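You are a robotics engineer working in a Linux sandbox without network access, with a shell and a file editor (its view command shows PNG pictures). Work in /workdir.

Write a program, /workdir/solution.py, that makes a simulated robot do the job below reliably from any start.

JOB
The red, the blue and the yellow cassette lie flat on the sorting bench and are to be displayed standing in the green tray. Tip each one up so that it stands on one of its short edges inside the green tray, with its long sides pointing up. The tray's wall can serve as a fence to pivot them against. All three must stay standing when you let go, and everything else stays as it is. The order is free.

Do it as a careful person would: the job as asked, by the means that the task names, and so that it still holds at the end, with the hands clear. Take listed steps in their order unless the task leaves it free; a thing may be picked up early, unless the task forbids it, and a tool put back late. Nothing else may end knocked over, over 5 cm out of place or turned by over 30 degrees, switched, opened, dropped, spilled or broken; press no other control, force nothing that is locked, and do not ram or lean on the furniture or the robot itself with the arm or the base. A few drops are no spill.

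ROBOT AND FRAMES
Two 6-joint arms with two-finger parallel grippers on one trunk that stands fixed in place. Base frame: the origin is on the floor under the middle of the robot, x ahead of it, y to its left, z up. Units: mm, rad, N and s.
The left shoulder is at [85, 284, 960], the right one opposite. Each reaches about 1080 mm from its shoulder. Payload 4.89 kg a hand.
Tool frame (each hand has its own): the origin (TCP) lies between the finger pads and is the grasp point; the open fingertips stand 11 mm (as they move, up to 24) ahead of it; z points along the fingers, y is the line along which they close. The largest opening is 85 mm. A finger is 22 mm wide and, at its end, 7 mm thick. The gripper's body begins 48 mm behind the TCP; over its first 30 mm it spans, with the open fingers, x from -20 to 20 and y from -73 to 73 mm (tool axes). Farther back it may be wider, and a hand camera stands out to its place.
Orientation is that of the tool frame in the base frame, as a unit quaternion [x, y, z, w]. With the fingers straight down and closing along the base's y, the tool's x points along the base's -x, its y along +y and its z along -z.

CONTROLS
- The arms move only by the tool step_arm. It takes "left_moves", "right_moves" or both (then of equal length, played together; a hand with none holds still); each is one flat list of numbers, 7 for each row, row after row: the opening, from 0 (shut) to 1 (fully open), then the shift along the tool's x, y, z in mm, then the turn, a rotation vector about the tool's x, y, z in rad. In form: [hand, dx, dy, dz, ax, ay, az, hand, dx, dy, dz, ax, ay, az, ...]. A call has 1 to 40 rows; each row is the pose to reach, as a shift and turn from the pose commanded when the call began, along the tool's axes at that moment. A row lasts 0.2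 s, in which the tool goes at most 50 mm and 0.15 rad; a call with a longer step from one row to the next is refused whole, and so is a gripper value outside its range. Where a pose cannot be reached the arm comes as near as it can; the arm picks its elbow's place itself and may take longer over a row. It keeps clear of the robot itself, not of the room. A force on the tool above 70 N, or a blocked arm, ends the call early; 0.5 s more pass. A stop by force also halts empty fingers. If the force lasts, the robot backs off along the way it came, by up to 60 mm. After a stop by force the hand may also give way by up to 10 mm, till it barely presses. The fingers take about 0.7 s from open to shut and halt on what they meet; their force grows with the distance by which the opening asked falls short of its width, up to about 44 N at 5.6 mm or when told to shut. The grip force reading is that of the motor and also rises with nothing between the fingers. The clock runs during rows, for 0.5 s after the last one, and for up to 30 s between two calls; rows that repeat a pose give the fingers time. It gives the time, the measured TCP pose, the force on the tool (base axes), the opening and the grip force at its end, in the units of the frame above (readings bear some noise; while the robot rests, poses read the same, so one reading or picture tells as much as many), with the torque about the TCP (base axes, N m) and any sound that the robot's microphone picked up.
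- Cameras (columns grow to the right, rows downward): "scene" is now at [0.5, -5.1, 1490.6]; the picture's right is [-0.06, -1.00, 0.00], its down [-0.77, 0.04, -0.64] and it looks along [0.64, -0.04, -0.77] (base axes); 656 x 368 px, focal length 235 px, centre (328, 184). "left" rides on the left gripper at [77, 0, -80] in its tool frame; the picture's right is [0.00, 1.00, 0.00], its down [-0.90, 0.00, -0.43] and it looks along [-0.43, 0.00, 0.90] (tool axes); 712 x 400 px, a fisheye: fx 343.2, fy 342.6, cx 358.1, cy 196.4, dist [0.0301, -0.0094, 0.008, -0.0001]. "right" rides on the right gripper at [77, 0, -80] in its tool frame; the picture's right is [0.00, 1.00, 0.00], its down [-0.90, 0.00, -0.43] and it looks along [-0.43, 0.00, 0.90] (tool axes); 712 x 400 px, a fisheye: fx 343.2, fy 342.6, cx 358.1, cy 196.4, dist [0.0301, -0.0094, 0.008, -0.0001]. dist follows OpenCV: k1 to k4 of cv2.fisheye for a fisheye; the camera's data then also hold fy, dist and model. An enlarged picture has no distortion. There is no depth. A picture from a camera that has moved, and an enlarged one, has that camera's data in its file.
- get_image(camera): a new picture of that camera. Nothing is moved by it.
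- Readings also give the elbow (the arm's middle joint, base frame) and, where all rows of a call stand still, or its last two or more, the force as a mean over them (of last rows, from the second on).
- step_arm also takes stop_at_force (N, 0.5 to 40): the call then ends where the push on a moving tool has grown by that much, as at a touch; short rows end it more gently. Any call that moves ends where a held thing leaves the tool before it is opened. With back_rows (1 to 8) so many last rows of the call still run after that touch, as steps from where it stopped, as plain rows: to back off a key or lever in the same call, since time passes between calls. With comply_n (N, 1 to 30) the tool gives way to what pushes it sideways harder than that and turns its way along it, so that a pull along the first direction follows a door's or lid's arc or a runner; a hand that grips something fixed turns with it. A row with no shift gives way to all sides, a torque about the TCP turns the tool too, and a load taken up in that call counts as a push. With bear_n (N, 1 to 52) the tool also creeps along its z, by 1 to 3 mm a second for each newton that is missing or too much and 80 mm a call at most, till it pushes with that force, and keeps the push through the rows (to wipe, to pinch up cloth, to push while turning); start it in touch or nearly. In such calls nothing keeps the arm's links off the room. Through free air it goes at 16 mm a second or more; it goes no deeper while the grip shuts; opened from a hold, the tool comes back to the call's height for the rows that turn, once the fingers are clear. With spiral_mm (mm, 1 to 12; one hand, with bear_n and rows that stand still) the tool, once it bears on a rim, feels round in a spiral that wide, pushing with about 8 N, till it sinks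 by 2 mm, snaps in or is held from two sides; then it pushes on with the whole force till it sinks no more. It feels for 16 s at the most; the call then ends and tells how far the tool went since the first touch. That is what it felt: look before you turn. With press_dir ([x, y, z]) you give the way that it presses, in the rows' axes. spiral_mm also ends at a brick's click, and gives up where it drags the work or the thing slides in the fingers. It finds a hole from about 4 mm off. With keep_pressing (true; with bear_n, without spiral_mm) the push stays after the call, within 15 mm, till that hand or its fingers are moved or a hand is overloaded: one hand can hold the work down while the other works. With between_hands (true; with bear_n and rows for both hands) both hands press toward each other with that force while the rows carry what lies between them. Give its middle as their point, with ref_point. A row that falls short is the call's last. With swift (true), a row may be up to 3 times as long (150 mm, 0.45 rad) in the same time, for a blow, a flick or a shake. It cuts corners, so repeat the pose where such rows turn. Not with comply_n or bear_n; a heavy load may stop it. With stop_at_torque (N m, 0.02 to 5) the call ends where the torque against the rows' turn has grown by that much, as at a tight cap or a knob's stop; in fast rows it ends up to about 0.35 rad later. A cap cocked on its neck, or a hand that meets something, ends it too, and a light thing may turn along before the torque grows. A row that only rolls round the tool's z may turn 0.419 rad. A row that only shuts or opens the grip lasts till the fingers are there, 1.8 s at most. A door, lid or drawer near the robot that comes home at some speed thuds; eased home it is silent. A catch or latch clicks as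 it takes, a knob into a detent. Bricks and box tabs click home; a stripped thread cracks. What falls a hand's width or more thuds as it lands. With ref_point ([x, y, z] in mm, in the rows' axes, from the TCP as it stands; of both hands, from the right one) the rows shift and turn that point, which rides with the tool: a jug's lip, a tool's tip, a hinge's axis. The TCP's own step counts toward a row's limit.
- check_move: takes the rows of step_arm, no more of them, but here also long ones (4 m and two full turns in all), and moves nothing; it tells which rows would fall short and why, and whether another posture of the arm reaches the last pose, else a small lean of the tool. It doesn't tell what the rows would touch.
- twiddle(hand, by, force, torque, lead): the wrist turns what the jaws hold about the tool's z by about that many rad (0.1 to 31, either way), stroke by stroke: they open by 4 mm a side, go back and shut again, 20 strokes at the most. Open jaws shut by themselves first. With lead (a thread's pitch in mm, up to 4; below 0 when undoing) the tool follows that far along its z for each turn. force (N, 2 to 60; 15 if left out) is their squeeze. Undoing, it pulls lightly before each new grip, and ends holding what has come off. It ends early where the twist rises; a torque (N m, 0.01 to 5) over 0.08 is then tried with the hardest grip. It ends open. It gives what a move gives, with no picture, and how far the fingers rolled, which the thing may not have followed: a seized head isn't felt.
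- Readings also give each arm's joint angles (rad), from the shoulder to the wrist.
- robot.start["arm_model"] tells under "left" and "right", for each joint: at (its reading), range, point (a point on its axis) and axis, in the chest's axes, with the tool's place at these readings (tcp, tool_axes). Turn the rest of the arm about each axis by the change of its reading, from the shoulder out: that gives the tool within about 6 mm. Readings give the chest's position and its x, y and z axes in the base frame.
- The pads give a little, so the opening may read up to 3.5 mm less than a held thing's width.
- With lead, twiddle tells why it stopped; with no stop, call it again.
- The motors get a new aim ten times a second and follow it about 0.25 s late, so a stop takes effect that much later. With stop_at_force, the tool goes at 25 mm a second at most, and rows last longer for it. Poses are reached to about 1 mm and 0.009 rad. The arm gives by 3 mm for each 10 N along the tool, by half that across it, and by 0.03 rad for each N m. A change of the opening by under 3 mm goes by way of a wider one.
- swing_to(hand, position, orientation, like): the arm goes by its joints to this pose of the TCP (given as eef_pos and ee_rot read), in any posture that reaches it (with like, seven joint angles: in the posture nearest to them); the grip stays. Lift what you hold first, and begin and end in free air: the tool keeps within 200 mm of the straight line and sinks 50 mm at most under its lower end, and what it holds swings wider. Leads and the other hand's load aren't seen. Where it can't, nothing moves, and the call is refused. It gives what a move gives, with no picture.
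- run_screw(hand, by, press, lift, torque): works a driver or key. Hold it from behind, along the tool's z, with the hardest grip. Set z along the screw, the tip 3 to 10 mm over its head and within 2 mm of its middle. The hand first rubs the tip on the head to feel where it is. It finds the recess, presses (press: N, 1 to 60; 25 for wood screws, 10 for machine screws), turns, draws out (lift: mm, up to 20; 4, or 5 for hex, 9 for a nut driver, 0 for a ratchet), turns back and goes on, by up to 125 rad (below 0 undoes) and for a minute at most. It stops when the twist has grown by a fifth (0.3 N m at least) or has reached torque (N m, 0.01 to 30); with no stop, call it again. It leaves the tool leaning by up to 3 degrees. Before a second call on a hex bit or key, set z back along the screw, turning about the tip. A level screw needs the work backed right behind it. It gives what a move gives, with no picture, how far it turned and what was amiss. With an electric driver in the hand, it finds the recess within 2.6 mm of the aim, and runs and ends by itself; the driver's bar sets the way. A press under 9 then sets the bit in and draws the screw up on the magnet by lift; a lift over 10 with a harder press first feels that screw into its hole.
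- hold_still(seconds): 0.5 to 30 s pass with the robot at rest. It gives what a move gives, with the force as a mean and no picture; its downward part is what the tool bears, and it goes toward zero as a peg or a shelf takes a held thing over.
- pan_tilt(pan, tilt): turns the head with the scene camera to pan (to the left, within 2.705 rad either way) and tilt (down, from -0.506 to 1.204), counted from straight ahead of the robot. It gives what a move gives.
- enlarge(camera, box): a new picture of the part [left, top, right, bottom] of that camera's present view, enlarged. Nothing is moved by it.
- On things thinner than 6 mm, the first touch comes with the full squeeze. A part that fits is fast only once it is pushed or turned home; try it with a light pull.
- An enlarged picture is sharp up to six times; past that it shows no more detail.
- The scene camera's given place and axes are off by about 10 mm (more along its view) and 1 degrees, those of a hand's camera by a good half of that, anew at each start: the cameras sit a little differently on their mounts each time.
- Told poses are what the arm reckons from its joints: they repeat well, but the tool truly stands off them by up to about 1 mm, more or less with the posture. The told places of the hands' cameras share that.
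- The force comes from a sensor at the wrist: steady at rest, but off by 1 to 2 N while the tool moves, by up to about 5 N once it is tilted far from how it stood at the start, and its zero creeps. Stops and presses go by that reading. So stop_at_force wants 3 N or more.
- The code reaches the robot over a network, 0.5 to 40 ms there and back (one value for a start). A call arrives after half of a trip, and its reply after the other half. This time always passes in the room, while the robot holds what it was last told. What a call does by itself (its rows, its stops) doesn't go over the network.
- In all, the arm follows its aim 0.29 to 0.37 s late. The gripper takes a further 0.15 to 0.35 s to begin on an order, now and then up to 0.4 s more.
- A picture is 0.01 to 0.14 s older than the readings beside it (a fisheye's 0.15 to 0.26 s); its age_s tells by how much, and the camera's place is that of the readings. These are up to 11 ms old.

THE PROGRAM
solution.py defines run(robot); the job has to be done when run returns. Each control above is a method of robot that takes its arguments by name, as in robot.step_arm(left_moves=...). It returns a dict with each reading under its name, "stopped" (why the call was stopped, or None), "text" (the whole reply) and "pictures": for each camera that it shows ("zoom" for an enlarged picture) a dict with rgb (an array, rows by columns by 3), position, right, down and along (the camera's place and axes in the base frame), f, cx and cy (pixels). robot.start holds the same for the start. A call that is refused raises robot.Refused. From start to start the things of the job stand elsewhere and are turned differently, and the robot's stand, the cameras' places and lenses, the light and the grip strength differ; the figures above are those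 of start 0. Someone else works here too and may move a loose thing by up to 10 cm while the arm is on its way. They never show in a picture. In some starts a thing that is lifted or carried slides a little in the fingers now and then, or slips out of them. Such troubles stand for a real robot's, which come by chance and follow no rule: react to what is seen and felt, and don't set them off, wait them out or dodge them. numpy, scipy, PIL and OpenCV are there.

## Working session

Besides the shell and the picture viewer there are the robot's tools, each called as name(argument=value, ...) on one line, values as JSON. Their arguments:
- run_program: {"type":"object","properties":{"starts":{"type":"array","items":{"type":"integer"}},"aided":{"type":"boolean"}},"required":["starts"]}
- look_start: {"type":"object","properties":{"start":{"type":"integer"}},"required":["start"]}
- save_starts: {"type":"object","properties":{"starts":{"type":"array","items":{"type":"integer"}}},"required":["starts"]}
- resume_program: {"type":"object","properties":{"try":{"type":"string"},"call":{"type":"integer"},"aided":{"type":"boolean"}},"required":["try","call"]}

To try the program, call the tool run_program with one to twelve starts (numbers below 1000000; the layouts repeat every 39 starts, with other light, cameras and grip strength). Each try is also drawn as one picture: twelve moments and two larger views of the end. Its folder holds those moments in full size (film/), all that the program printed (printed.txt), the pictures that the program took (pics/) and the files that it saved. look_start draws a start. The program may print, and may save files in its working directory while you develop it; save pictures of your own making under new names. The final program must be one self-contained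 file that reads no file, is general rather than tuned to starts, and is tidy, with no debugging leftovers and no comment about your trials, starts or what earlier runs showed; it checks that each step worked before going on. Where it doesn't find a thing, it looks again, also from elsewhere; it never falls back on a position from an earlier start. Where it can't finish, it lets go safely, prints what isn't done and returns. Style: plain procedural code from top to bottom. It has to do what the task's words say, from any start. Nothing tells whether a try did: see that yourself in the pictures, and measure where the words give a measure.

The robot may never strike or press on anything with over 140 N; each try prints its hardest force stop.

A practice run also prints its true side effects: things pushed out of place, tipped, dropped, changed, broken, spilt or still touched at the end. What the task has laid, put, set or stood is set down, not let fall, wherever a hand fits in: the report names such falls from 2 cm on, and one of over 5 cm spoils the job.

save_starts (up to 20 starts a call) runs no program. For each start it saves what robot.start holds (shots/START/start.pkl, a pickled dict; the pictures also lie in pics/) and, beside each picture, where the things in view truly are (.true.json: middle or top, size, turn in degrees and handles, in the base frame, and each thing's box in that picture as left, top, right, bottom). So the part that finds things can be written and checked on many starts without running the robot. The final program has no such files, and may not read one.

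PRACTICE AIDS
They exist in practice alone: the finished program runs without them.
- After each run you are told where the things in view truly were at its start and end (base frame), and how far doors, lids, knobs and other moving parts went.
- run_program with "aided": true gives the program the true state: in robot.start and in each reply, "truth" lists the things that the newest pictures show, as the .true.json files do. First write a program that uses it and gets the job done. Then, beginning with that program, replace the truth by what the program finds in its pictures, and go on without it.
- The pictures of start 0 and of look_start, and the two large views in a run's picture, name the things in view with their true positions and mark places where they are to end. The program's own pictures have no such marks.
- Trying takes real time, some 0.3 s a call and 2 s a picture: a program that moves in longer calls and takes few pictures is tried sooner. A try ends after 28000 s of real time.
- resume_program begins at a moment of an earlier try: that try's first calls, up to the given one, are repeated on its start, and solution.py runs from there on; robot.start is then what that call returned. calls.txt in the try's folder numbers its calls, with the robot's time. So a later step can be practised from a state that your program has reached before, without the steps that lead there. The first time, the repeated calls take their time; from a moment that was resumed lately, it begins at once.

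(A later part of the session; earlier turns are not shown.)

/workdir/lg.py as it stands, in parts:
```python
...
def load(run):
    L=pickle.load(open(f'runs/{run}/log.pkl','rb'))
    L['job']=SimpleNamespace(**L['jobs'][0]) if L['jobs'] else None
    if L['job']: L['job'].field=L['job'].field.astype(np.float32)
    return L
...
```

```bash
cd /workdir && cp final_b.py solution.py; for r in 029_start61 029_start55 029_start62; do echo == $r; grep -B4 "left the tool" runs/$r/log.txt | grep -v "find_near\|sight" | cut -c1-260; grep "survey {" runs/$r/log.txt | cut -c1-90; done; cat > t38.py <<'E'
import glob,json,cv2,numpy as np,sys
from scipy.spatial.transform import Rotation
ims=[]
for d,gs in (('runs/028_start62',[114,245,348,525,631]),('runs/027_start56',[110,211,312])):
    for g in gs:
        f=[p for n in (g,g+1) for p in glob.glob(f'{d}/pics/{n:03d}_*.png')][0]
        j=json.load(open(f[:-3]+'json'))
        R=np.column_stack([j[k] for k in ('right','down','along')]); Rc=np.column_stack([(0,1,0),(-.9036,0,-.4284),(-.4284,0,.9036)])
        T=R@Rc.T; tcp=np.array(j['position'])-T@(77,0,-80)
        print(f,tcp.round(1),'lean',np.degrees(np.arcsin(T[2,0])).round(1),'yaw',np.degrees(np.arctan2(T[1,0],T[0,0])).round(),'roll',np.degrees(np.arcsin(T[2,1])).round(1))
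        im=cv2.imread(f)[:,156:556].copy(); cv2.putText(im,f[5:],(5,20),0,.5,(0,255,255),1); ims.append(im)
cv2.imwrite('v/a.png',np.vstack([np.hstack(ims[:4]),np.hstack(ims[4:])]))
E
python3 t38.py
```

```text
== 029_start61
[91] approach  right yellow <1027.4,-96.2,821.8 yaw-20 xz45.0 zz-0.71> -> <1027.0,-96.2,821.8 yaw-20 xz45.0 zz-0.71>
[99] look #27 right <1026.8,-95.9,822.6 yaw-19 xz44.8 zz-0.71> 64.0 [('c', [803.0, 240.0, 806.0], -4.0, 0), ('c', [784.0, -247.0, 806.0], 111.0, 0), ('c', [1055.0, -107.0, 806.0], -20.0, 0), ('t', [752.0, 11.0, 825.0], -94.0, 0)]
[99] pick  yellow right <1027.4,-96.2,821.8 yaw-20 xz45.0 zz-0.71> -> <9.4,0.0,32.0 yaw0 xz44.7 zz-0.71>
[99]    carry room 13.2 cost 13.9 -0/2 -0/24 15/24 15/24 15/24 30/24 30/24 30/49 30/74 45/74 45/49 60/74 75/74 90/74 90/74 90/74 90/49 90/24 90/24 90/24 90/24 90/49 90/74 90/74 90/74
[103]   stop t=119.3 stopped in row 19 (right hand): the held thing left the tool; the commanded pose is now the measured one [863.4, 1.9, 937.1] [0.4, -1.2, -1.0] 0.0
[84] survey {'blue': '<783.7,-246.9,806.0 yaw112 xz0.0 zz1.00>', 'red': '<802.3,239.6,806.
[210] survey {'red': '<802.0,239.8,806.0 yaw-4 xz0.0 zz1.00>', 'blue': '<783.5,-247.0,806.
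== 029_start55
[93] approach  left yellow <917.4,-79.7,822.4 yaw-75 xz30.0 zz-0.87> -> <918.7,-79.8,822.4 yaw-75 xz30.0 zz-0.87>
[101] look #27 left <919.4,-80.1,822.2 yaw-75 xz30.4 zz-0.86> 63.8 [('c', [700.0, 318.0, 806.0], -95.0, 0), ('c', [795.0, -287.0, 806.0], 117.0, 0), ('c', [926.0, -103.0, 806.0], 105.0, 0), ('t', [755.0, 79.0, 825.0], -1.0, 0)]
[101] pick  yellow left <917.4,-79.7,822.4 yaw-75 xz30.0 zz-0.87> -> <11.8,0.0,25.5 yaw180 xz-30.2 zz-0.86>
[101]    carry room 13.9 cost 17.0 -0/2 15/24 15/49 15/49 15/74 30/74 30/74 45/74 60/74 75/74 90/74 90/74 90/74
[103]   stop t=111.8 stopped in row 8 (left hand): the held thing left the tool; the commanded pose is now the measured one [863.3, -3.8, 897.1] [1.1, 0.6, -0.8] 0.0
[84] survey {'yellow': '<923.5,-102.4,806.0 yaw105 xz0.0 zz1.00>', 'red': '<701.0,316.5,80
[187] survey {'yellow': '<909.7,-91.5,806.0 yaw117 xz0.0 zz1.00>', 'blue': '<795.1,-286.2,
== 029_start62
[89] approach  right yellow <958.5,4.2,831.5 yaw32 xz25.0 zz-0.91> -> <957.4,5.2,831.5 yaw31 xz25.0 zz-0.91>
[93]   stop t=102.5 stopped in row 10 (right hand): the force on the tool changed by as much as was asked; the commanded pose now lies on the row's line, as far along as the tool got [957.3, 5.2, 831.1] [-0.2, -1.3, -0.1] 70.6
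[99]   stop t=110.9 stopped in row 7 (right hand): the held thing left the tool; the commanded pose is now the measured one [1009.5, -121.6, 831.3] [0.1, -1.1, 0.3] 70.6
[84] survey {'yellow': '<964.8,10.5,806.0 yaw-48 xz0.0 zz1.00>', 'blue': '<668.7,-238.6,80
runs/028_start62/pics/114_right.png [1002.5 -129.3  898. ] lean 24.3 yaw 47.0 roll 0.0Traceback (most recent call last):
  File "/workdir/t38.py", line 6, in <module>
    f=[p for n in (g,g+1) for p in glob.glob(f'{d}/pics/{n:03d}_*.png')][0]
      ~~~~~~~~~~~~~~~~~~~~~~~~~~~~~~~~~~~~~~~~~~~~~~~~~~~~~~~~~~~~~~~~~~^^^
IndexError: list index out of range
```

View /workdir/v/a.png

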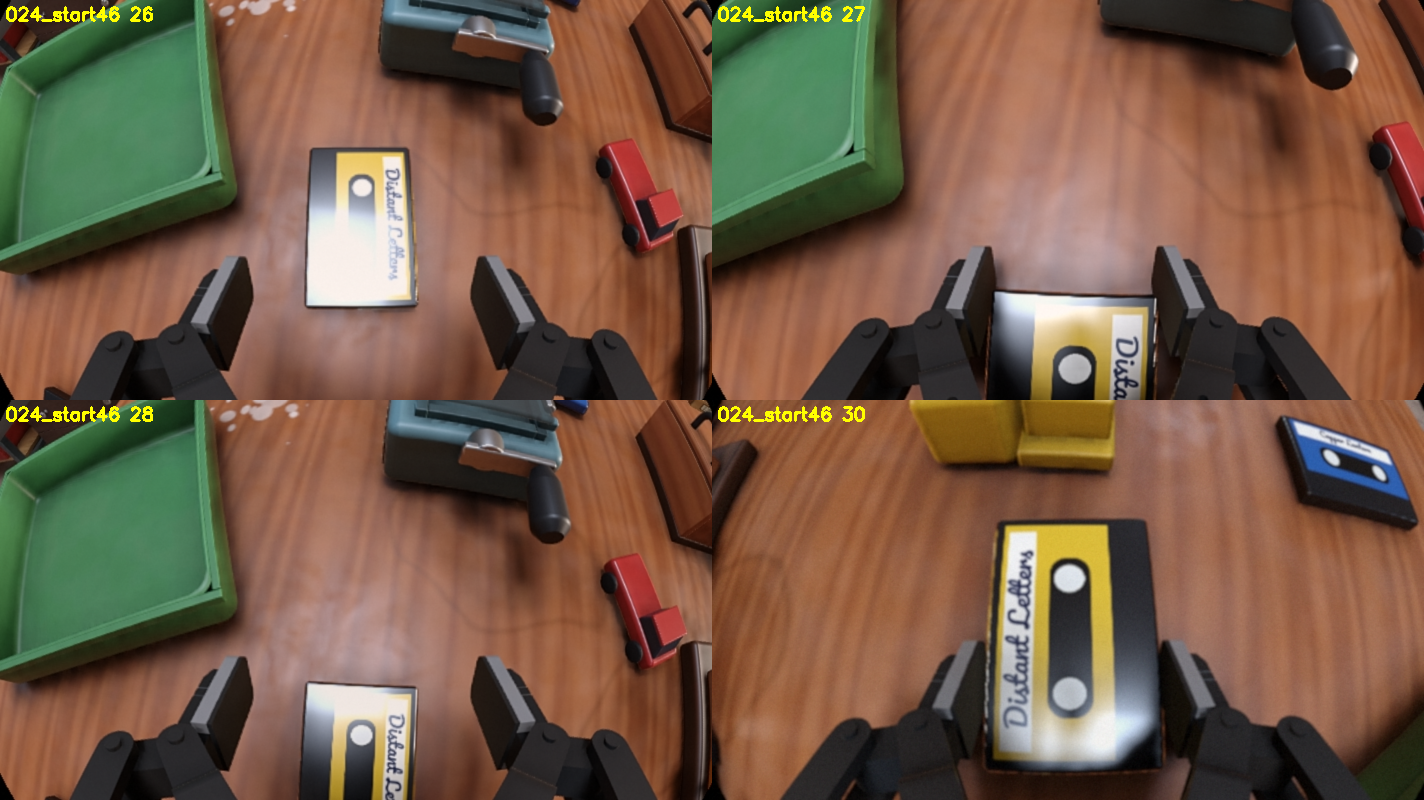

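```bash
cd /workdir && cmp solution.py final_b.py && echo same && wc -l solution.py && python3 -m py_compile solution.py && echo compiled && grep -nE "open\(|truth|pickle|imwrite|\.save\(|np\.load|start0|TODO|debug" solution.py; ls; ls runs 2>/dev/null | tail -20
```

```text
same
1474 solution.py
compiled
__pycache__
b.sh
e1.py
e2.py
e3.py
e4.py
ed.py
final_a.py
final_b.py
fr.py
kin.py
lg.py
mont.py
mot.py
pics
runs
sh.py
shots
sl.py
solution.py
src
src_old1
src_old2
src_old3
st1.py
start0
sv.py
t1.py
t10.py
t11.py
t12.py
t13.py
t14.py
t15.py
t16.py
t17.py
t18.py
t19.py
t2.py
t20.py
t21.py
t22.py
t23.py
t24.py
t25.py
t26.py
t27.py
t28.py
t29.py
t3.py
t30.py
t31.py
t32.py
t33.py
t34.py
t35.py
t36.py
t37.py
t38.py
t4.py
t5.py
t6.py
t7.py
t7b.py
t8.py
t9.py
tbl.py
v
vis.py
x1.py
x2.py
x3.py
x4.py
x5.py
x6.py
x7.py
026_start3090
026_start4146
026_start5160
026_start6214
027_start45
027_start50
027_start54
027_start55
027_start56
027_start57
028_start58
028_start59
028_start60
028_start61
028_start62
028_start63
029_start55
029_start56
029_start61
029_start62
```

```bash
cd /workdir && sed -n 1,520p solution.py
```

```text
"""Stand the three cassettes on a short edge in the green tray.

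The hand cameras survey the bench for the cassettes, the tray and the height of everything else.
A cassette is gripped across its width, near one end, with a leaning hand, turned upright and set
down in the tray. One that lies out of reach or hemmed in is first slid to a better place under
the fingertips. One that has moved or fallen is searched for and taken up again.

Units: mm, rad, N. Poses are 4 x 4 matrices in the base frame.
"""
import itertools
import re
from types import SimpleNamespace

import cv2
import numpy as np
from scipy import fft, ndimage, optimize
from scipy.sparse import csgraph, csr_matrix
from scipy.spatial.transform import Rotation, Slerp

BENCH = 800.0
TRAY_FLOOR = BENCH + 4
TRAY = np.array([113.4, 103.4, 25.0])      # half sizes at the rim
CASSETTE = np.array([50.0, 32.0, 6.0])     # half sizes; z points out of the label
COLOURS = ("red", "yellow", "blue")
SIDE = {"left": 1, "right": -1}
OPEN = 85.0
CAMERA = np.array([77.0, 0.0, -80.0])      # in the tool frame
OVER_RIM = 70.0                            # a cassette comes in this high over the tray's floor
MOST_STEPS, MOST_SURVEYS = 18, 10          # a cassette is given up after so many
UP = np.array([0.0, 0.0, 1.0])
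GRID_ORIGIN, GRID_CELL, GRID_SHAPE = np.array([380.0, -800.0, BENCH]), 4.0, (240, 400, 72)


# ---------------------------------------------------------------- geometry

def frame(position=(0, 0, 0), turn=(0, 0, 0)):
    """Pose from a position and a rotation vector or matrix."""
    pose = np.eye(4)
    turn = np.asarray(turn, float)
    pose[:3, :3] = turn if turn.ndim == 2 else cv2.Rodrigues(turn)[0]
    pose[:3, 3] = position
    return pose


def inverse(pose):
    return np.linalg.inv(pose)


def apply(pose, points):
    return np.asarray(points, float) @ pose[:3, :3].T + pose[:3, 3]


def shifted(pose, by):
    return frame(by) @ pose


def yaw_of(pose):
    return np.arctan2(pose[1, 0], pose[0, 0])


def turn_between(a, b):
    """Rotation vector from pose a to pose b, in a's axes."""
    return Rotation.from_matrix(a[:3, :3].T @ b[:3, :3]).as_rotvec()


def gap_between(a, b):
    """Distance and angle between two poses."""
    return np.linalg.norm(a[:3, 3] - b[:3, 3]), np.linalg.norm(turn_between(a, b))


def differ(a, b, length, angle):
    return np.any(np.greater(gap_between(a, b), (length, angle)))


def is_near(pose, others, reach):
    """How many of the other poses lie within reach."""
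    return sum(np.linalg.norm(other[:3, 3] - pose[:3, 3]) < reach for other in others)


def hand_pose(position, yaw, lean):
    """Fingers down, the camera's side toward yaw and lifted by lean."""
    return frame(position, UP * yaw) @ frame(turn=(0, -lean, 0)) @ frame(turn=(np.pi, 0, 0))


def fingertip(opening):
    """How far the fingertips stand ahead of the TCP."""
    return np.sqrt(57.5 ** 2 - (37 - (OPEN - opening) / 2) ** 2) - 33


def gripper_balls(opening):
    """The hand as balls (x, y, z, radius) in the tool frame; the first 16 are the finger pads."""
    tip, half = fingertip(opening), opening / 2
    balls = [(x, s * (half + 3.5), tip - z, 6) for z in (6, 15, 24, 33) for x in (-5, 5) for s in (-1, 1)]
    for s in (-1, 1):
        balls += [(0, s * (half + 14), tip - 47, 17), (0, s * (half / 2 + 35), -58, 18),
                  (0, s * 55, -76, 19), (0, s * 20, -68, 24)]
    balls += [(82, -6, -94, 20), (82, 6, -94, 20), (55, 0, -110, 12), (-43, 0, -95, 23)]
    balls += [(0, 0, z, 39) for z in (-118, -145, -175, -205)] + [(0, 0, -242, 44), (0, 0, -270, 42)]
    return np.array(balls, float)


# ---------------------------------------------------------------- pictures

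def make_view(picture, hand, tool, opening, mount):
    """A hand camera's picture with its channels and a mask of what the fingers leave free."""
    told = frame(picture["position"], np.column_stack([picture[k] for k in ("right", "down", "along")]))
    rgb = np.ascontiguousarray(picture["rgb"])
    soft = cv2.GaussianBlur(rgb.astype(np.float32), (0, 0), 0.7)
    green = (soft[..., 1] - np.maximum(soft[..., 0], soft[..., 2])) / (soft.max(-1) + 25)
    view = dict(picture, rgb=rgb, hand=hand, tool=tool, told=told, pose=told @ mount, screens=[],
                channels=np.dstack([soft.max(-1), soft.min(-1), 20 + 900 * np.clip(green, 0, 0.2)]))
    free = np.zeros(rgb.shape[:2], np.uint8)
    free[3:-3, 3:-3] = 1
    rows, columns = np.indices(free.shape)
    free[np.hypot(columns - view["cx"], rows - view["cy"]) > 1.1 * view["f"]] = 0
    balls = gripper_balls(opening)[:24]
    centres = apply(tool, balls[:, :3])
    reach = np.linalg.norm(centres - view["pose"][:3, 3], axis=1)
    for (u, v), radius in zip(project(view, centres), view["f"] * (balls[:, 3] + 6) / reach):
        cv2.circle(free, (int(u), int(v)), int(radius), 0, -1)
    view["free"] = free
    return view


def project(view, points, camera=None):
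    """Pixel of each point in a fisheye view, whose camera may be given another pose."""
    camera = view["pose"] if camera is None else camera
    x, y, z = np.moveaxis((points - camera[:3, 3]) @ camera[:3, :3], -1, 0)
    r = np.hypot(x, y) + 1e-9
    t = np.arctan2(r, z)
    k = view["dist"]
    scale = t * (1 + t ** 2 * (k[0] + t ** 2 * (k[1] + t ** 2 * (k[2] + t ** 2 * k[3])))) / r
    return np.stack([view["cx"] + view["f"] * x * scale, view["cy"] + view["fy"] * y * scale], -1) - 0.5


def sample(image, pixels):
    grid = pixels.astype(np.float32).reshape(-1, pixels.shape[-2], 2)
    values = cv2.remap(image, grid, None, cv2.INTER_LINEAR)
    return values.reshape(pixels.shape[:-1] + image.shape[2:])


def screened(view, points):
    """Which points lie behind the view's screens, which are boxes (pose, half sizes)."""
    hidden = np.zeros(len(points), bool)
    for pose, half in view["screens"]:
        eye, local = apply(inverse(pose), view["pose"][:3, 3]), apply(inverse(pose), points)
        shares = np.sort([(side * half - eye) / (local - eye + 1e-9) for side in (-1, 1)], axis=0)
        enter, leave = shares[0].max(1), shares[1].min(1)
        hidden |= (0 < enter) & (enter < leave) & (leave < 1)
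    return hidden


# ---------------------------------------------------------------- edge models
# A model has a row (x, y, z, nx, ny, channel) for each edge point; n points to the darker side.
# Channels: 0 brightest colour, 1 whiteness, 2 greenness.

def rectangle_edges(half_x, low, high, step, channel):
    rows = []
    for x in np.linspace(-half_x, half_x, int(2 * half_x / step) + 2)[1:-1]:
        rows += [(x, low, 0, 0, -1, channel), (x, high, 0, 0, 1, channel)]
    for y in np.linspace(low, high, int((high - low) / step) + 2)[1:-1]:
        rows += [(-half_x, y, 0, -1, 0, channel), (half_x, y, 0, 1, 0, channel)]
    return np.array(rows, float)


def label_edges():
    """Coloured label, white title strip, black window and its two white hubs."""
    rows = [*rectangle_edges(45.4, -14.5, 27.5, 4, 0), *rectangle_edges(42.6, 14.0, 25.7, 4, 1)]
    for x in np.linspace(-14, 14, 9):
        rows += [(x, -7.0, 0, 0, 1, 0), (x, 8.7, 0, 0, -1, 0)]
    for angle in np.arange(0.5, 12) * np.pi / 6:
        c, s = np.cos(angle), np.sin(angle)
        rows += [(x + 5.9 * c, 0.9 + 5.9 * s, 0, c, s, 1) for x in (-21.6, 21.6)]
        rows.append((22.4 * np.sign(c) + 7.9 * c, 0.9 + 7.9 * s, 0, -c, -s, 0))
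    return np.array(rows) + (0, 0, CASSETTE[2], 0, 0, 0)


LABEL = label_edges()
SHELL = rectangle_edges(CASSETTE[0] - 0.4, 0.3 - CASSETTE[1], CASSETTE[1] - 0.3, 3, 0) * (1, 1, 1, -1, -1, 1)
RIM = rectangle_edges(TRAY[0], -TRAY[1], TRAY[1], 10, 2) + (0, 0, TRAY[2], 0, 0, 0)


def edges_of(kind, pose, view):
    """The edges that a view can show of the "tray", or of a cassette's "label" or "shell"."""
    eye = apply(inverse(pose), view["pose"][:3, 3])
    if kind == "tray":
        return RIM[((eye[:2] - RIM[:, :2]) * RIM[:, 3:5]).sum(1) < 0]
    if kind == "label":
        return LABEL
    side_shows = ((eye[:2] - SHELL[:, :2]) * SHELL[:, 3:5]).sum(1) < 0
    return SHELL + np.outer(np.where(side_shows, -1, 1) * np.sign(eye[2]), (0, 0, CASSETTE[2] - 1, 0, 0, 0))


def seek_edges(view, pose, edges, reach):
    """Search across each model edge, up to reach pixels either way, for a step from light to dark."""
    across = np.column_stack([edges[:, 3:5], np.zeros(len(edges))])
    at = project(view, apply(pose, edges[:, :3]))
    tangent = project(view, apply(pose, edges[:, :3] + np.cross(UP, across))) - at
    normal = tangent[:, ::-1] * (1, -1) / (np.linalg.norm(tangent, axis=1, keepdims=True) + 1e-9)
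    normal *= np.sign(((project(view, apply(pose, edges[:, :3] + across)) - at) * normal).sum(1))[:, None]
    steps = np.arange(-reach - 1.5, reach + 1.6, 0.5)
    line = at[:, None] + steps[:, None] * normal[:, None]
    index = np.arange(len(edges))
    profile = sample(view["channels"], line)[index, :, edges[:, 5].astype(int)]
    fall = profile[:, :-4] - profile[:, 4:]
    best = 1 + np.argmax((fall * np.exp(-0.5 * (steps[2:-2] / reach) ** 2))[:, 1:-1], axis=1)
    before, peak, after = fall[index, best - 1], fall[index, best], fall[index, best + 1]
    offset = steps[best + 2] + 0.25 * np.clip((after - before) / np.maximum(2 * peak - before - after, 1e-6), -1, 1)
    shown = (sample(view["free"], line).min(1) > 0) & ~screened(view, apply(pose, edges[:, :3]))
    found = shown & (peak > 5 + 0.06 * profile[index, best]) & (peak >= np.maximum(before, after))
    return at + offset[:, None] * normal, normal, offset, shown, found


def support(view, kind, pose):
    """Share of the model in view, and the share of that which lies on edges in the picture."""
    _, _, offset, shown, found = seek_edges(view, pose, edges_of(kind, pose, view), 3)
    return shown.mean(), (found & (abs(offset) < (2.5 if kind == "tray" else 1.3))).sum() / max(shown.sum(), 1)


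def fit_edges(sightings, spread, reaches):
    """Fit numbers x, each expected within its spread of zero, so that the models lie on the edges.

    sightings(x) lists (view, kind of model, its pose).
    """
    spread = np.asarray(spread, float)
    x = np.zeros(len(spread))
    for reach in reaches:
        matches = []
        for view, kind, pose in sightings(x):
            edges = edges_of(kind, pose, view)
            pixel, normal, _, _, found = seek_edges(view, pose, edges, reach)
            matches.append((edges[found, :3], pixel[found], normal[found]))

        def misfit(numbers):
            return np.concatenate([((project(view, apply(pose, points)) - pixel) * normal).sum(1)
                                   for (view, _, pose), (points, pixel, normal) in zip(sightings(numbers), matches)])

        error = misfit(x)
        slope = np.column_stack([(misfit(x + step) - error) * 1e3 for step in np.diag(spread * 1e-3)])
        change = np.zeros(len(x))
        for scale in np.geomspace(reach, max(0.2 * reach, 0.6), 5):
            weighted = slope.T / (1 + ((error + slope @ change) / scale) ** 2) ** 2
            change = -np.linalg.solve(weighted @ slope + np.eye(len(x)), weighted @ error + x / spread)
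        x = x + change * spread
    return x


def slid(pose, x):
    """The pose moved over a level surface by x = (dx, dy, turn about its middle)."""
    return frame(pose[:3, 3] + (x[0], x[1], 0), UP * x[2]) @ frame(turn=pose[:3, :3])


def fit_tray(views, pose, reaches):
    """The tray's pose on the bench, and the share of its rim that shows there. The rim's height has some play."""
    def sightings(x):
        return [(view, "tray", shifted(slid(pose, x), x[3] * UP)) for view in views]

    x = fit_edges(sightings, (10, 10, 0.2, 3), reaches)
    return slid(pose, x), np.mean([support(*sighting)[1] for sighting in sightings(x)])


def fit_free(sightings, pose, spread, reaches):
    """A cassette's pose, in all six freedoms, from pairs (view, kind); spread is for shifts and turns in its axes."""
    x = fit_edges(lambda x: [(*sighting, pose @ frame(x[:3], x[3:])) for sighting in sightings], spread, reaches)
    return pose @ frame(x[:3], x[3:])


# ---------------------------------------------------------------- finding things

def lying(x, y, yaw, level):
    return frame((x, y, level + CASSETTE[2]), UP * yaw)


def lowest(poses):
    """How high a cassette's lowest corner is over the bench."""
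    return poses[..., 2, 3] - abs(poses[..., 2, :3]) @ CASSETTE - BENCH


def match_plane(view, edges, plane, count, size=288):
    """The best poses of an edge model that lies in a plane, judged by the directions of gradients."""
    cell = 2.5
    x, y = np.meshgrid(*[(np.arange(size) - size / 2) * cell] * 2, indexing="ij")
    pixels = project(view, apply(plane, np.dstack([x, y, np.full_like(x, edges[0, 2])])))
    free = cv2.erode(sample(view["free"], pixels), np.ones((3, 3)))
    flat = cv2.GaussianBlur(sample(view["channels"], pixels), (0, 0), 0.7)
    spectra = []
    for channel in (0, 1):
        gx, gy = np.gradient(flat[..., channel])
        field = -(gx + 1j * gy) * free / (np.hypot(gx, gy) + 2 + 0.04 * flat[..., channel])
        spectra.append(fft.fft2(field.astype(np.complex64)))
    turns = np.radians(np.arange(0, 360, 5))
    scores = []
    for turn in turns:
        cells = (edges[:, 0] + 1j * edges[:, 1]) * np.exp(1j * turn) / cell
        normals = (edges[:, 3] + 1j * edges[:, 4]) * np.exp(1j * turn)
        model = np.zeros((2, size, size), np.complex64)
        np.add.at(model, (edges[:, 5].astype(int), np.rint(cells.real).astype(int), np.rint(cells.imag).astype(int)),
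                  normals / len(edges))
        scores.append(fft.ifft2((np.array(spectra) * fft.fft2(model).conj()).sum(0)).real)
    best, which = np.max(scores, 0), np.argmax(scores, 0)
    peaks = np.argwhere(best == ndimage.maximum_filter(best, 17))
    peaks = sorted(map(tuple, peaks), key=lambda p: -best[p])[:count]
    return [plane @ frame((x[p], y[p], 0), UP * turns[which[p]]) for p in peaks if best[p] > 0.25]


def label_colour(view, pose):
    """Name of the label's colour, measured against its white strip."""
    along = np.linspace(-40, 40, 21)
    paint, white = (sample(view["rgb"], project(view, apply(pose, [(x, y, CASSETTE[2]) for x in along]))) + 1.0
                    for y in (-11, 24))
    paint = np.log(paint / np.percentile(white, 70, axis=0))
    paint = (paint - paint.mean(1, keepdims=True)).mean(0)
    hues = np.array([(0.82, -0.41, -0.41), (0.45, 0.36, -0.81), (-0.7, 0.0, 0.7)])
    return COLOURS[np.argmax(hues @ paint)]


def find_lying(views, kind):
    """Lying cassettes, by "label" or by "shell", each as the list of its sightings (view, pose), surest first."""
    edges, least = (LABEL, 0.55) if kind == "label" else (SHELL + (0, 0, CASSETTE[2], 0, 0, 0), 0.7)
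    groups = []
    for view in views:
        eye, along = view["pose"][:3, 3], view["pose"][:3, 2]
        middle = eye + along * (eye[2] - BENCH) / max(-along[2], 0.5)
        for pose in match_plane(view, edges, lying(middle[0], middle[1], 0, BENCH), 4):
            pose = fit_free([(view, kind)], pose, (5, 5, 6, 0.02, 0.02, 0.1), (4, 4, 3, 2, 2))
            shown, share = support(view, kind, pose)
            if shown > 0.7 and share > least:
                group = next((g for g in groups if gap_between(g[-1][1], pose)[0] < 30), None)
                if group is None:
                    groups.append(group := [])
                group.append((view, pose))
    return sorted(groups, key=len, reverse=True)


def darkening(views, points):
    """At each point of a block, the direction in which the views turn darker, summed over the views."""
    field = np.zeros(points.shape, np.float32)
    for view in views:
        pixels = np.array([project(view, layer) for layer in points], np.float32)
        bright = sample(cv2.GaussianBlur(view["channels"][..., 0], (0, 0), 1.2), pixels)
        slope = np.stack(np.gradient(bright)[::-1], -1)
        weight = sample(cv2.erode(view["free"], np.ones((7, 7))), pixels)
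        field -= slope * (weight / (np.linalg.norm(slope, axis=-1) + 3 + 0.06 * bright))[..., None]
    return field


def resting_turns():
    """Orientations of a cassette, from label up to on edge, in steps of about 12 degrees."""
    for tilt in np.radians(np.arange(0, 91, 15)):
        for heading in np.linspace(0, 2 * np.pi, int(36 * np.sin(tilt)) or 1, endpoint=False):
            for spin in np.radians(np.arange(0, 360, 90 if tilt > 1.5 else 15)):
                yield Rotation.from_euler("ZYZ", (heading, tilt, spin)).as_matrix(), spin < 3.1


def match_block(views, near):
    """Poses round a point in which a cassette might lie, lean or stand, by "label" and by "shell", best first."""
    cell, size, border = 3.0, 120, 21
    origin = np.array([*(near - cell * (size / 2 + border)), BENCH])
    points = origin + cell * np.moveaxis(np.indices((42, size + 2 * border, size + 2 * border))[::-1], 0, -1)
    ways = np.array([way / np.linalg.norm(way) for way in itertools.product((-1, 0, 1), repeat=3) if way > (0, 0, 0)])
    fields = np.tensordot(ways.astype(np.float32), darkening(views, points), (1, 3))
    models = dict(label=LABEL[LABEL[:, 5] == 0][::2], shell=np.array(
        [(x, y, side * (CASSETTE[2] - 1), nx, ny, -side) for side in (-1, 1) for x, y, _, nx, ny, _ in SHELL[::3]]))
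    guesses = dict(label=[], shell=[])
    for turn, first_half in resting_turns():
        pose = frame((cell * border, cell * border, 2 + abs(turn[2]) @ CASSETTE), turn)
        for kind in ("label", "shell")[:1 + first_half]:
            score = np.zeros((size, size), np.float32)
            cells = np.rint(apply(pose, models[kind][:, :3]) / cell).astype(int)
            shares = models[kind][:, 3:] @ turn.T @ ways.T
            for (x, y, z), way, share in zip(cells, abs(shares).argmax(1), shares):
                (np.add if share[way] > 0 else np.subtract)(score, fields[way, z, y:y + size, x:x + size], out=score)
            for _ in range(3):
                _, best, _, (x, y) = cv2.minMaxLoc(score)
                guesses[kind].append((best, shifted(pose, origin + (cell * x, cell * y, 0))))
                cv2.circle(score, (x, y), 10, 0, -1)
    return {kind: [pose for _, pose in sorted(guesses[kind], key=lambda guess: -guess[0])] for kind in guesses}


def confirm(views, kind, pose):
    """A guessed pose fitted to all views of it, and how well its "label" or "shell" shows there: 1 and over is sure."""
    sightings = []
    for view in views:
        eye = apply(inverse(pose), view["pose"][:3, 3])
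        if np.linalg.norm(eye) < min(560, 4 * abs(eye[2])) and support(view, "shell", pose)[0] > 0.4:
            sightings += [(view, "shell")] + [(view, "label")] * int(kind == "label" and eye[2] > 0)
    count, least = (2, 0.7) if kind == "label" else (3, 0.72)
    judges = [view for view, model in sightings if model == kind]
    if len(judges) < count:
        return pose, 0
    pose = fit_free(sightings, pose, (8, 8, 8, 0.15, 0.15, 0.15), (8, 8, 6, 4, 3, 2))
    rests = -8 < lowest(pose) < 19
    return pose, rests * np.mean(sorted(support(view, kind, pose)[1] for view in judges)[-count:]) / least


def find_resting(views, near, taken):
    """Poses of cassettes that rest in any way round a point, other than at the taken poses; the surest first."""
    fits = []
    for kind, guesses in match_block(views, near).items():
        tried = []
        for pose in guesses:
            if len(tried) < 16 and not is_near(pose, taken, 25) and is_near(pose, tried, 30) < 3:
                tried.append(pose)
        fits += [confirm(views, kind, pose) for pose in tried]
    return [pose for pose, surety in sorted(fits, key=lambda fit: -fit[1]) if surety >= 1]


def find_tray(views, near=None):
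    """The tray's pose, searched round near or else round the largest green patch; None if unsure."""
    if near is None:
        x, y = np.mgrid[350:1300:8.0, -800:800:8.0]
        pixels = [project(v, np.dstack([x, y, np.full_like(x, BENCH + 30)])) for v in views]
        free = [sample(v["free"], p) for v, p in zip(views, pixels)]
        green = sum(f * (sample(v["channels"], p)[..., 2] > 110) for v, p, f in zip(views, pixels, free))
        patch = ndimage.uniform_filter(green / (np.sum(free, 0) + 0.5), 25)
        peak = np.unravel_index(np.argmax(patch), patch.shape)
        near, span, yaws = frame((x[peak], y[peak], BENCH + TRAY[2])), 48, np.arange(0, 180, 6)
    else:
        span, yaws = 120, np.arange(-36, 37, 6)
    views = [v for v in views if support(v, "tray", near)[0] > 0.2]
    if not views:
        return None
    shifts = np.array(list(itertools.product(np.arange(-span, span + 1, 12.0), repeat=2))) @ np.eye(2, 3)
    guesses = []
    for yaw in np.radians(yaws):
        pose = slid(near, (0, 0, yaw))
        score = 0
        for view in views:
            edges = edges_of("tray", pose, view)[::2]
            for inset, sign in ((-9, 1), (9, -1)):
                points = apply(pose, edges[:, :3] + inset * edges[:, 3:5] @ np.eye(2, 3))
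                pixels = project(view, points + shifts[:, None])
                green = sample(view["channels"], pixels)[..., 2] > 80
                score = score + sign * ((green - 0.5) * sample(view["free"], pixels)).sum(1)
        guesses.append((score.max(), shifted(pose, shifts[np.argmax(score)])))
    guess = max(guesses, key=lambda g: g[0])[1]
    pose, share = max((fit_tray(views, slid(guess, (0, 0, turn)), (14, 10, 6, 4, 3)) for turn in (0, np.pi / 2)),
                      key=lambda fit: fit[1])
    return pose if share > 0.5 else None


def calibrate(groups):
    """How each hand camera sits on its mount, from lying cassettes that were seen from many sides."""
    corners = np.array([(x, y, CASSETTE[2]) for x in (-40, 40) for y in (-14, 26)])
    places = [lying(*group[0][1][:2, 3], yaw_of(group[0][1]), BENCH) for group in groups]
    seen = [[project(view, apply(pose, corners)) for view, pose in group] for group in groups]

    def mounts(x):
        return {hand: frame(5 * x[6 * i:6 * i + 3], 0.007 * x[6 * i + 3:6 * i + 6]) for i, hand in enumerate(SIDE)}

    def misfit(x):
        mount, errors = mounts(x), [x[:12]]
        for i, group in enumerate(groups):
            points = apply(slid(places[i], x[12 + 3 * i:15 + 3 * i]), corners)
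            errors += [(project(view, points, view["told"] @ mount[view["hand"]]) - pixels).ravel()
                       for (view, _), pixels in zip(group, seen[i])]
        return np.concatenate(errors)

    return mounts(optimize.least_squares(misfit, np.zeros(12 + 3 * len(groups)), loss="soft_l1", f_scale=1.5).x)


# ---------------------------------------------------------------- heights

def stereo(first, second):
    """Depths from two views of like height, in a made-up camera that looks straight down."""
    size, focal = 640, 260.0
    eye = first["pose"][:3, 3]
    base = second["pose"][:3, 3] - eye
    length = np.linalg.norm(base)
    right = base / length
    along = (right * right[2] - UP) / np.sqrt(1 - right[2] ** 2)
    camera = frame(eye, np.column_stack([right, np.cross(along, right), along]))
    u, v = np.meshgrid(*[(np.arange(size) - size / 2) / focal] * 2)
    rays = np.dstack([u, v, np.ones_like(u)]) @ camera[:3, :3].T
    least, count = int(focal * length / (eye[2] - BENCH)) - 8, 112
    images, masks = [], []
    for view in (first, second):
        pixels = project(view, view["pose"][:3, 3] + rays)
        images.append(cv2.copyMakeBorder(sample(view["rgb"], pixels), 0, 0, least + count, 0, cv2.BORDER_CONSTANT))
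        masks.append(sample(view["free"], pixels) > 0)
    matcher = cv2.StereoSGBM_create(least, count, 5, P1=600, P2=4800, disp12MaxDiff=1, uniquenessRatio=10,
                                    speckleWindowSize=60, speckleRange=1, mode=cv2.STEREO_SGBM_MODE_HH)
    shift = matcher.compute(*images)[:, least + count:] / 16.0
    rows, columns = np.indices(shift.shape)
    good = (shift >= least) & masks[0] & masks[1][rows, np.maximum(columns - shift, 0).astype(int)]
    good &= masks[1][rows, np.maximum(columns - least - 8, 0)]
    over_bench = (shift - focal * length * rays[..., 2] / (BENCH - eye[2]))[good]
    terms, tilt = np.dstack([u, v, np.ones_like(u)]), np.zeros(3)
    for band in (3, 2, 1, 0.6):
        on_bench = abs(over_bench - terms[good] @ tilt) < band
        tilt = np.linalg.lstsq(terms[good][on_bench], over_bench[on_bench], rcond=None)[0]
    depth = focal * length / np.maximum(shift - terms @ tilt, 1)
    return dict(camera=camera, focal=focal, depth=np.where(good, depth, np.nan).astype(np.float32),
                points=(eye + rays * depth[..., None])[good].astype(np.float32))


def raised_points(pairs):
    """Points above the bench that another pair confirms, and that no more pairs see through than confirm."""
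    points = np.vstack([p["points"][p["points"][:, 2] > BENCH + 6] for p in pairs])
    agree, against = np.zeros((2, len(points)))
    for pair in pairs:
        local = apply(inverse(pair["camera"]), points)
        size = len(pair["depth"])
        u, v = np.clip(np.rint(local[:, :2] / local[:, 2:] * pair["focal"] + size / 2), 0, size - 1).astype(int).T
        beyond = pair["depth"][v, u] - local[:, 2]
        agree += abs(beyond) < 5
        against += beyond > 7
    return points[(agree >= 2) & (agree > against)]


def height_map(points):
    """Top of what stands on each cell of the bench, over the bench."""
    cells = np.rint((points[:, :2] - GRID_ORIGIN[:2]) / GRID_CELL).astype(int)
    inside = np.all((cells >= 0) & (cells < GRID_SHAPE[:2]), axis=1)
    heights, counts = np.zeros((2, *GRID_SHAPE[:2]))
    np.maximum.at(heights, tuple(cells[inside].T), points[inside, 2] - BENCH)
    np.add.at(counts, tuple(cells[inside].T), 1)
    heights[counts < 3] = 0
    return ndimage.rank_filter(heights, -4, size=3)
```

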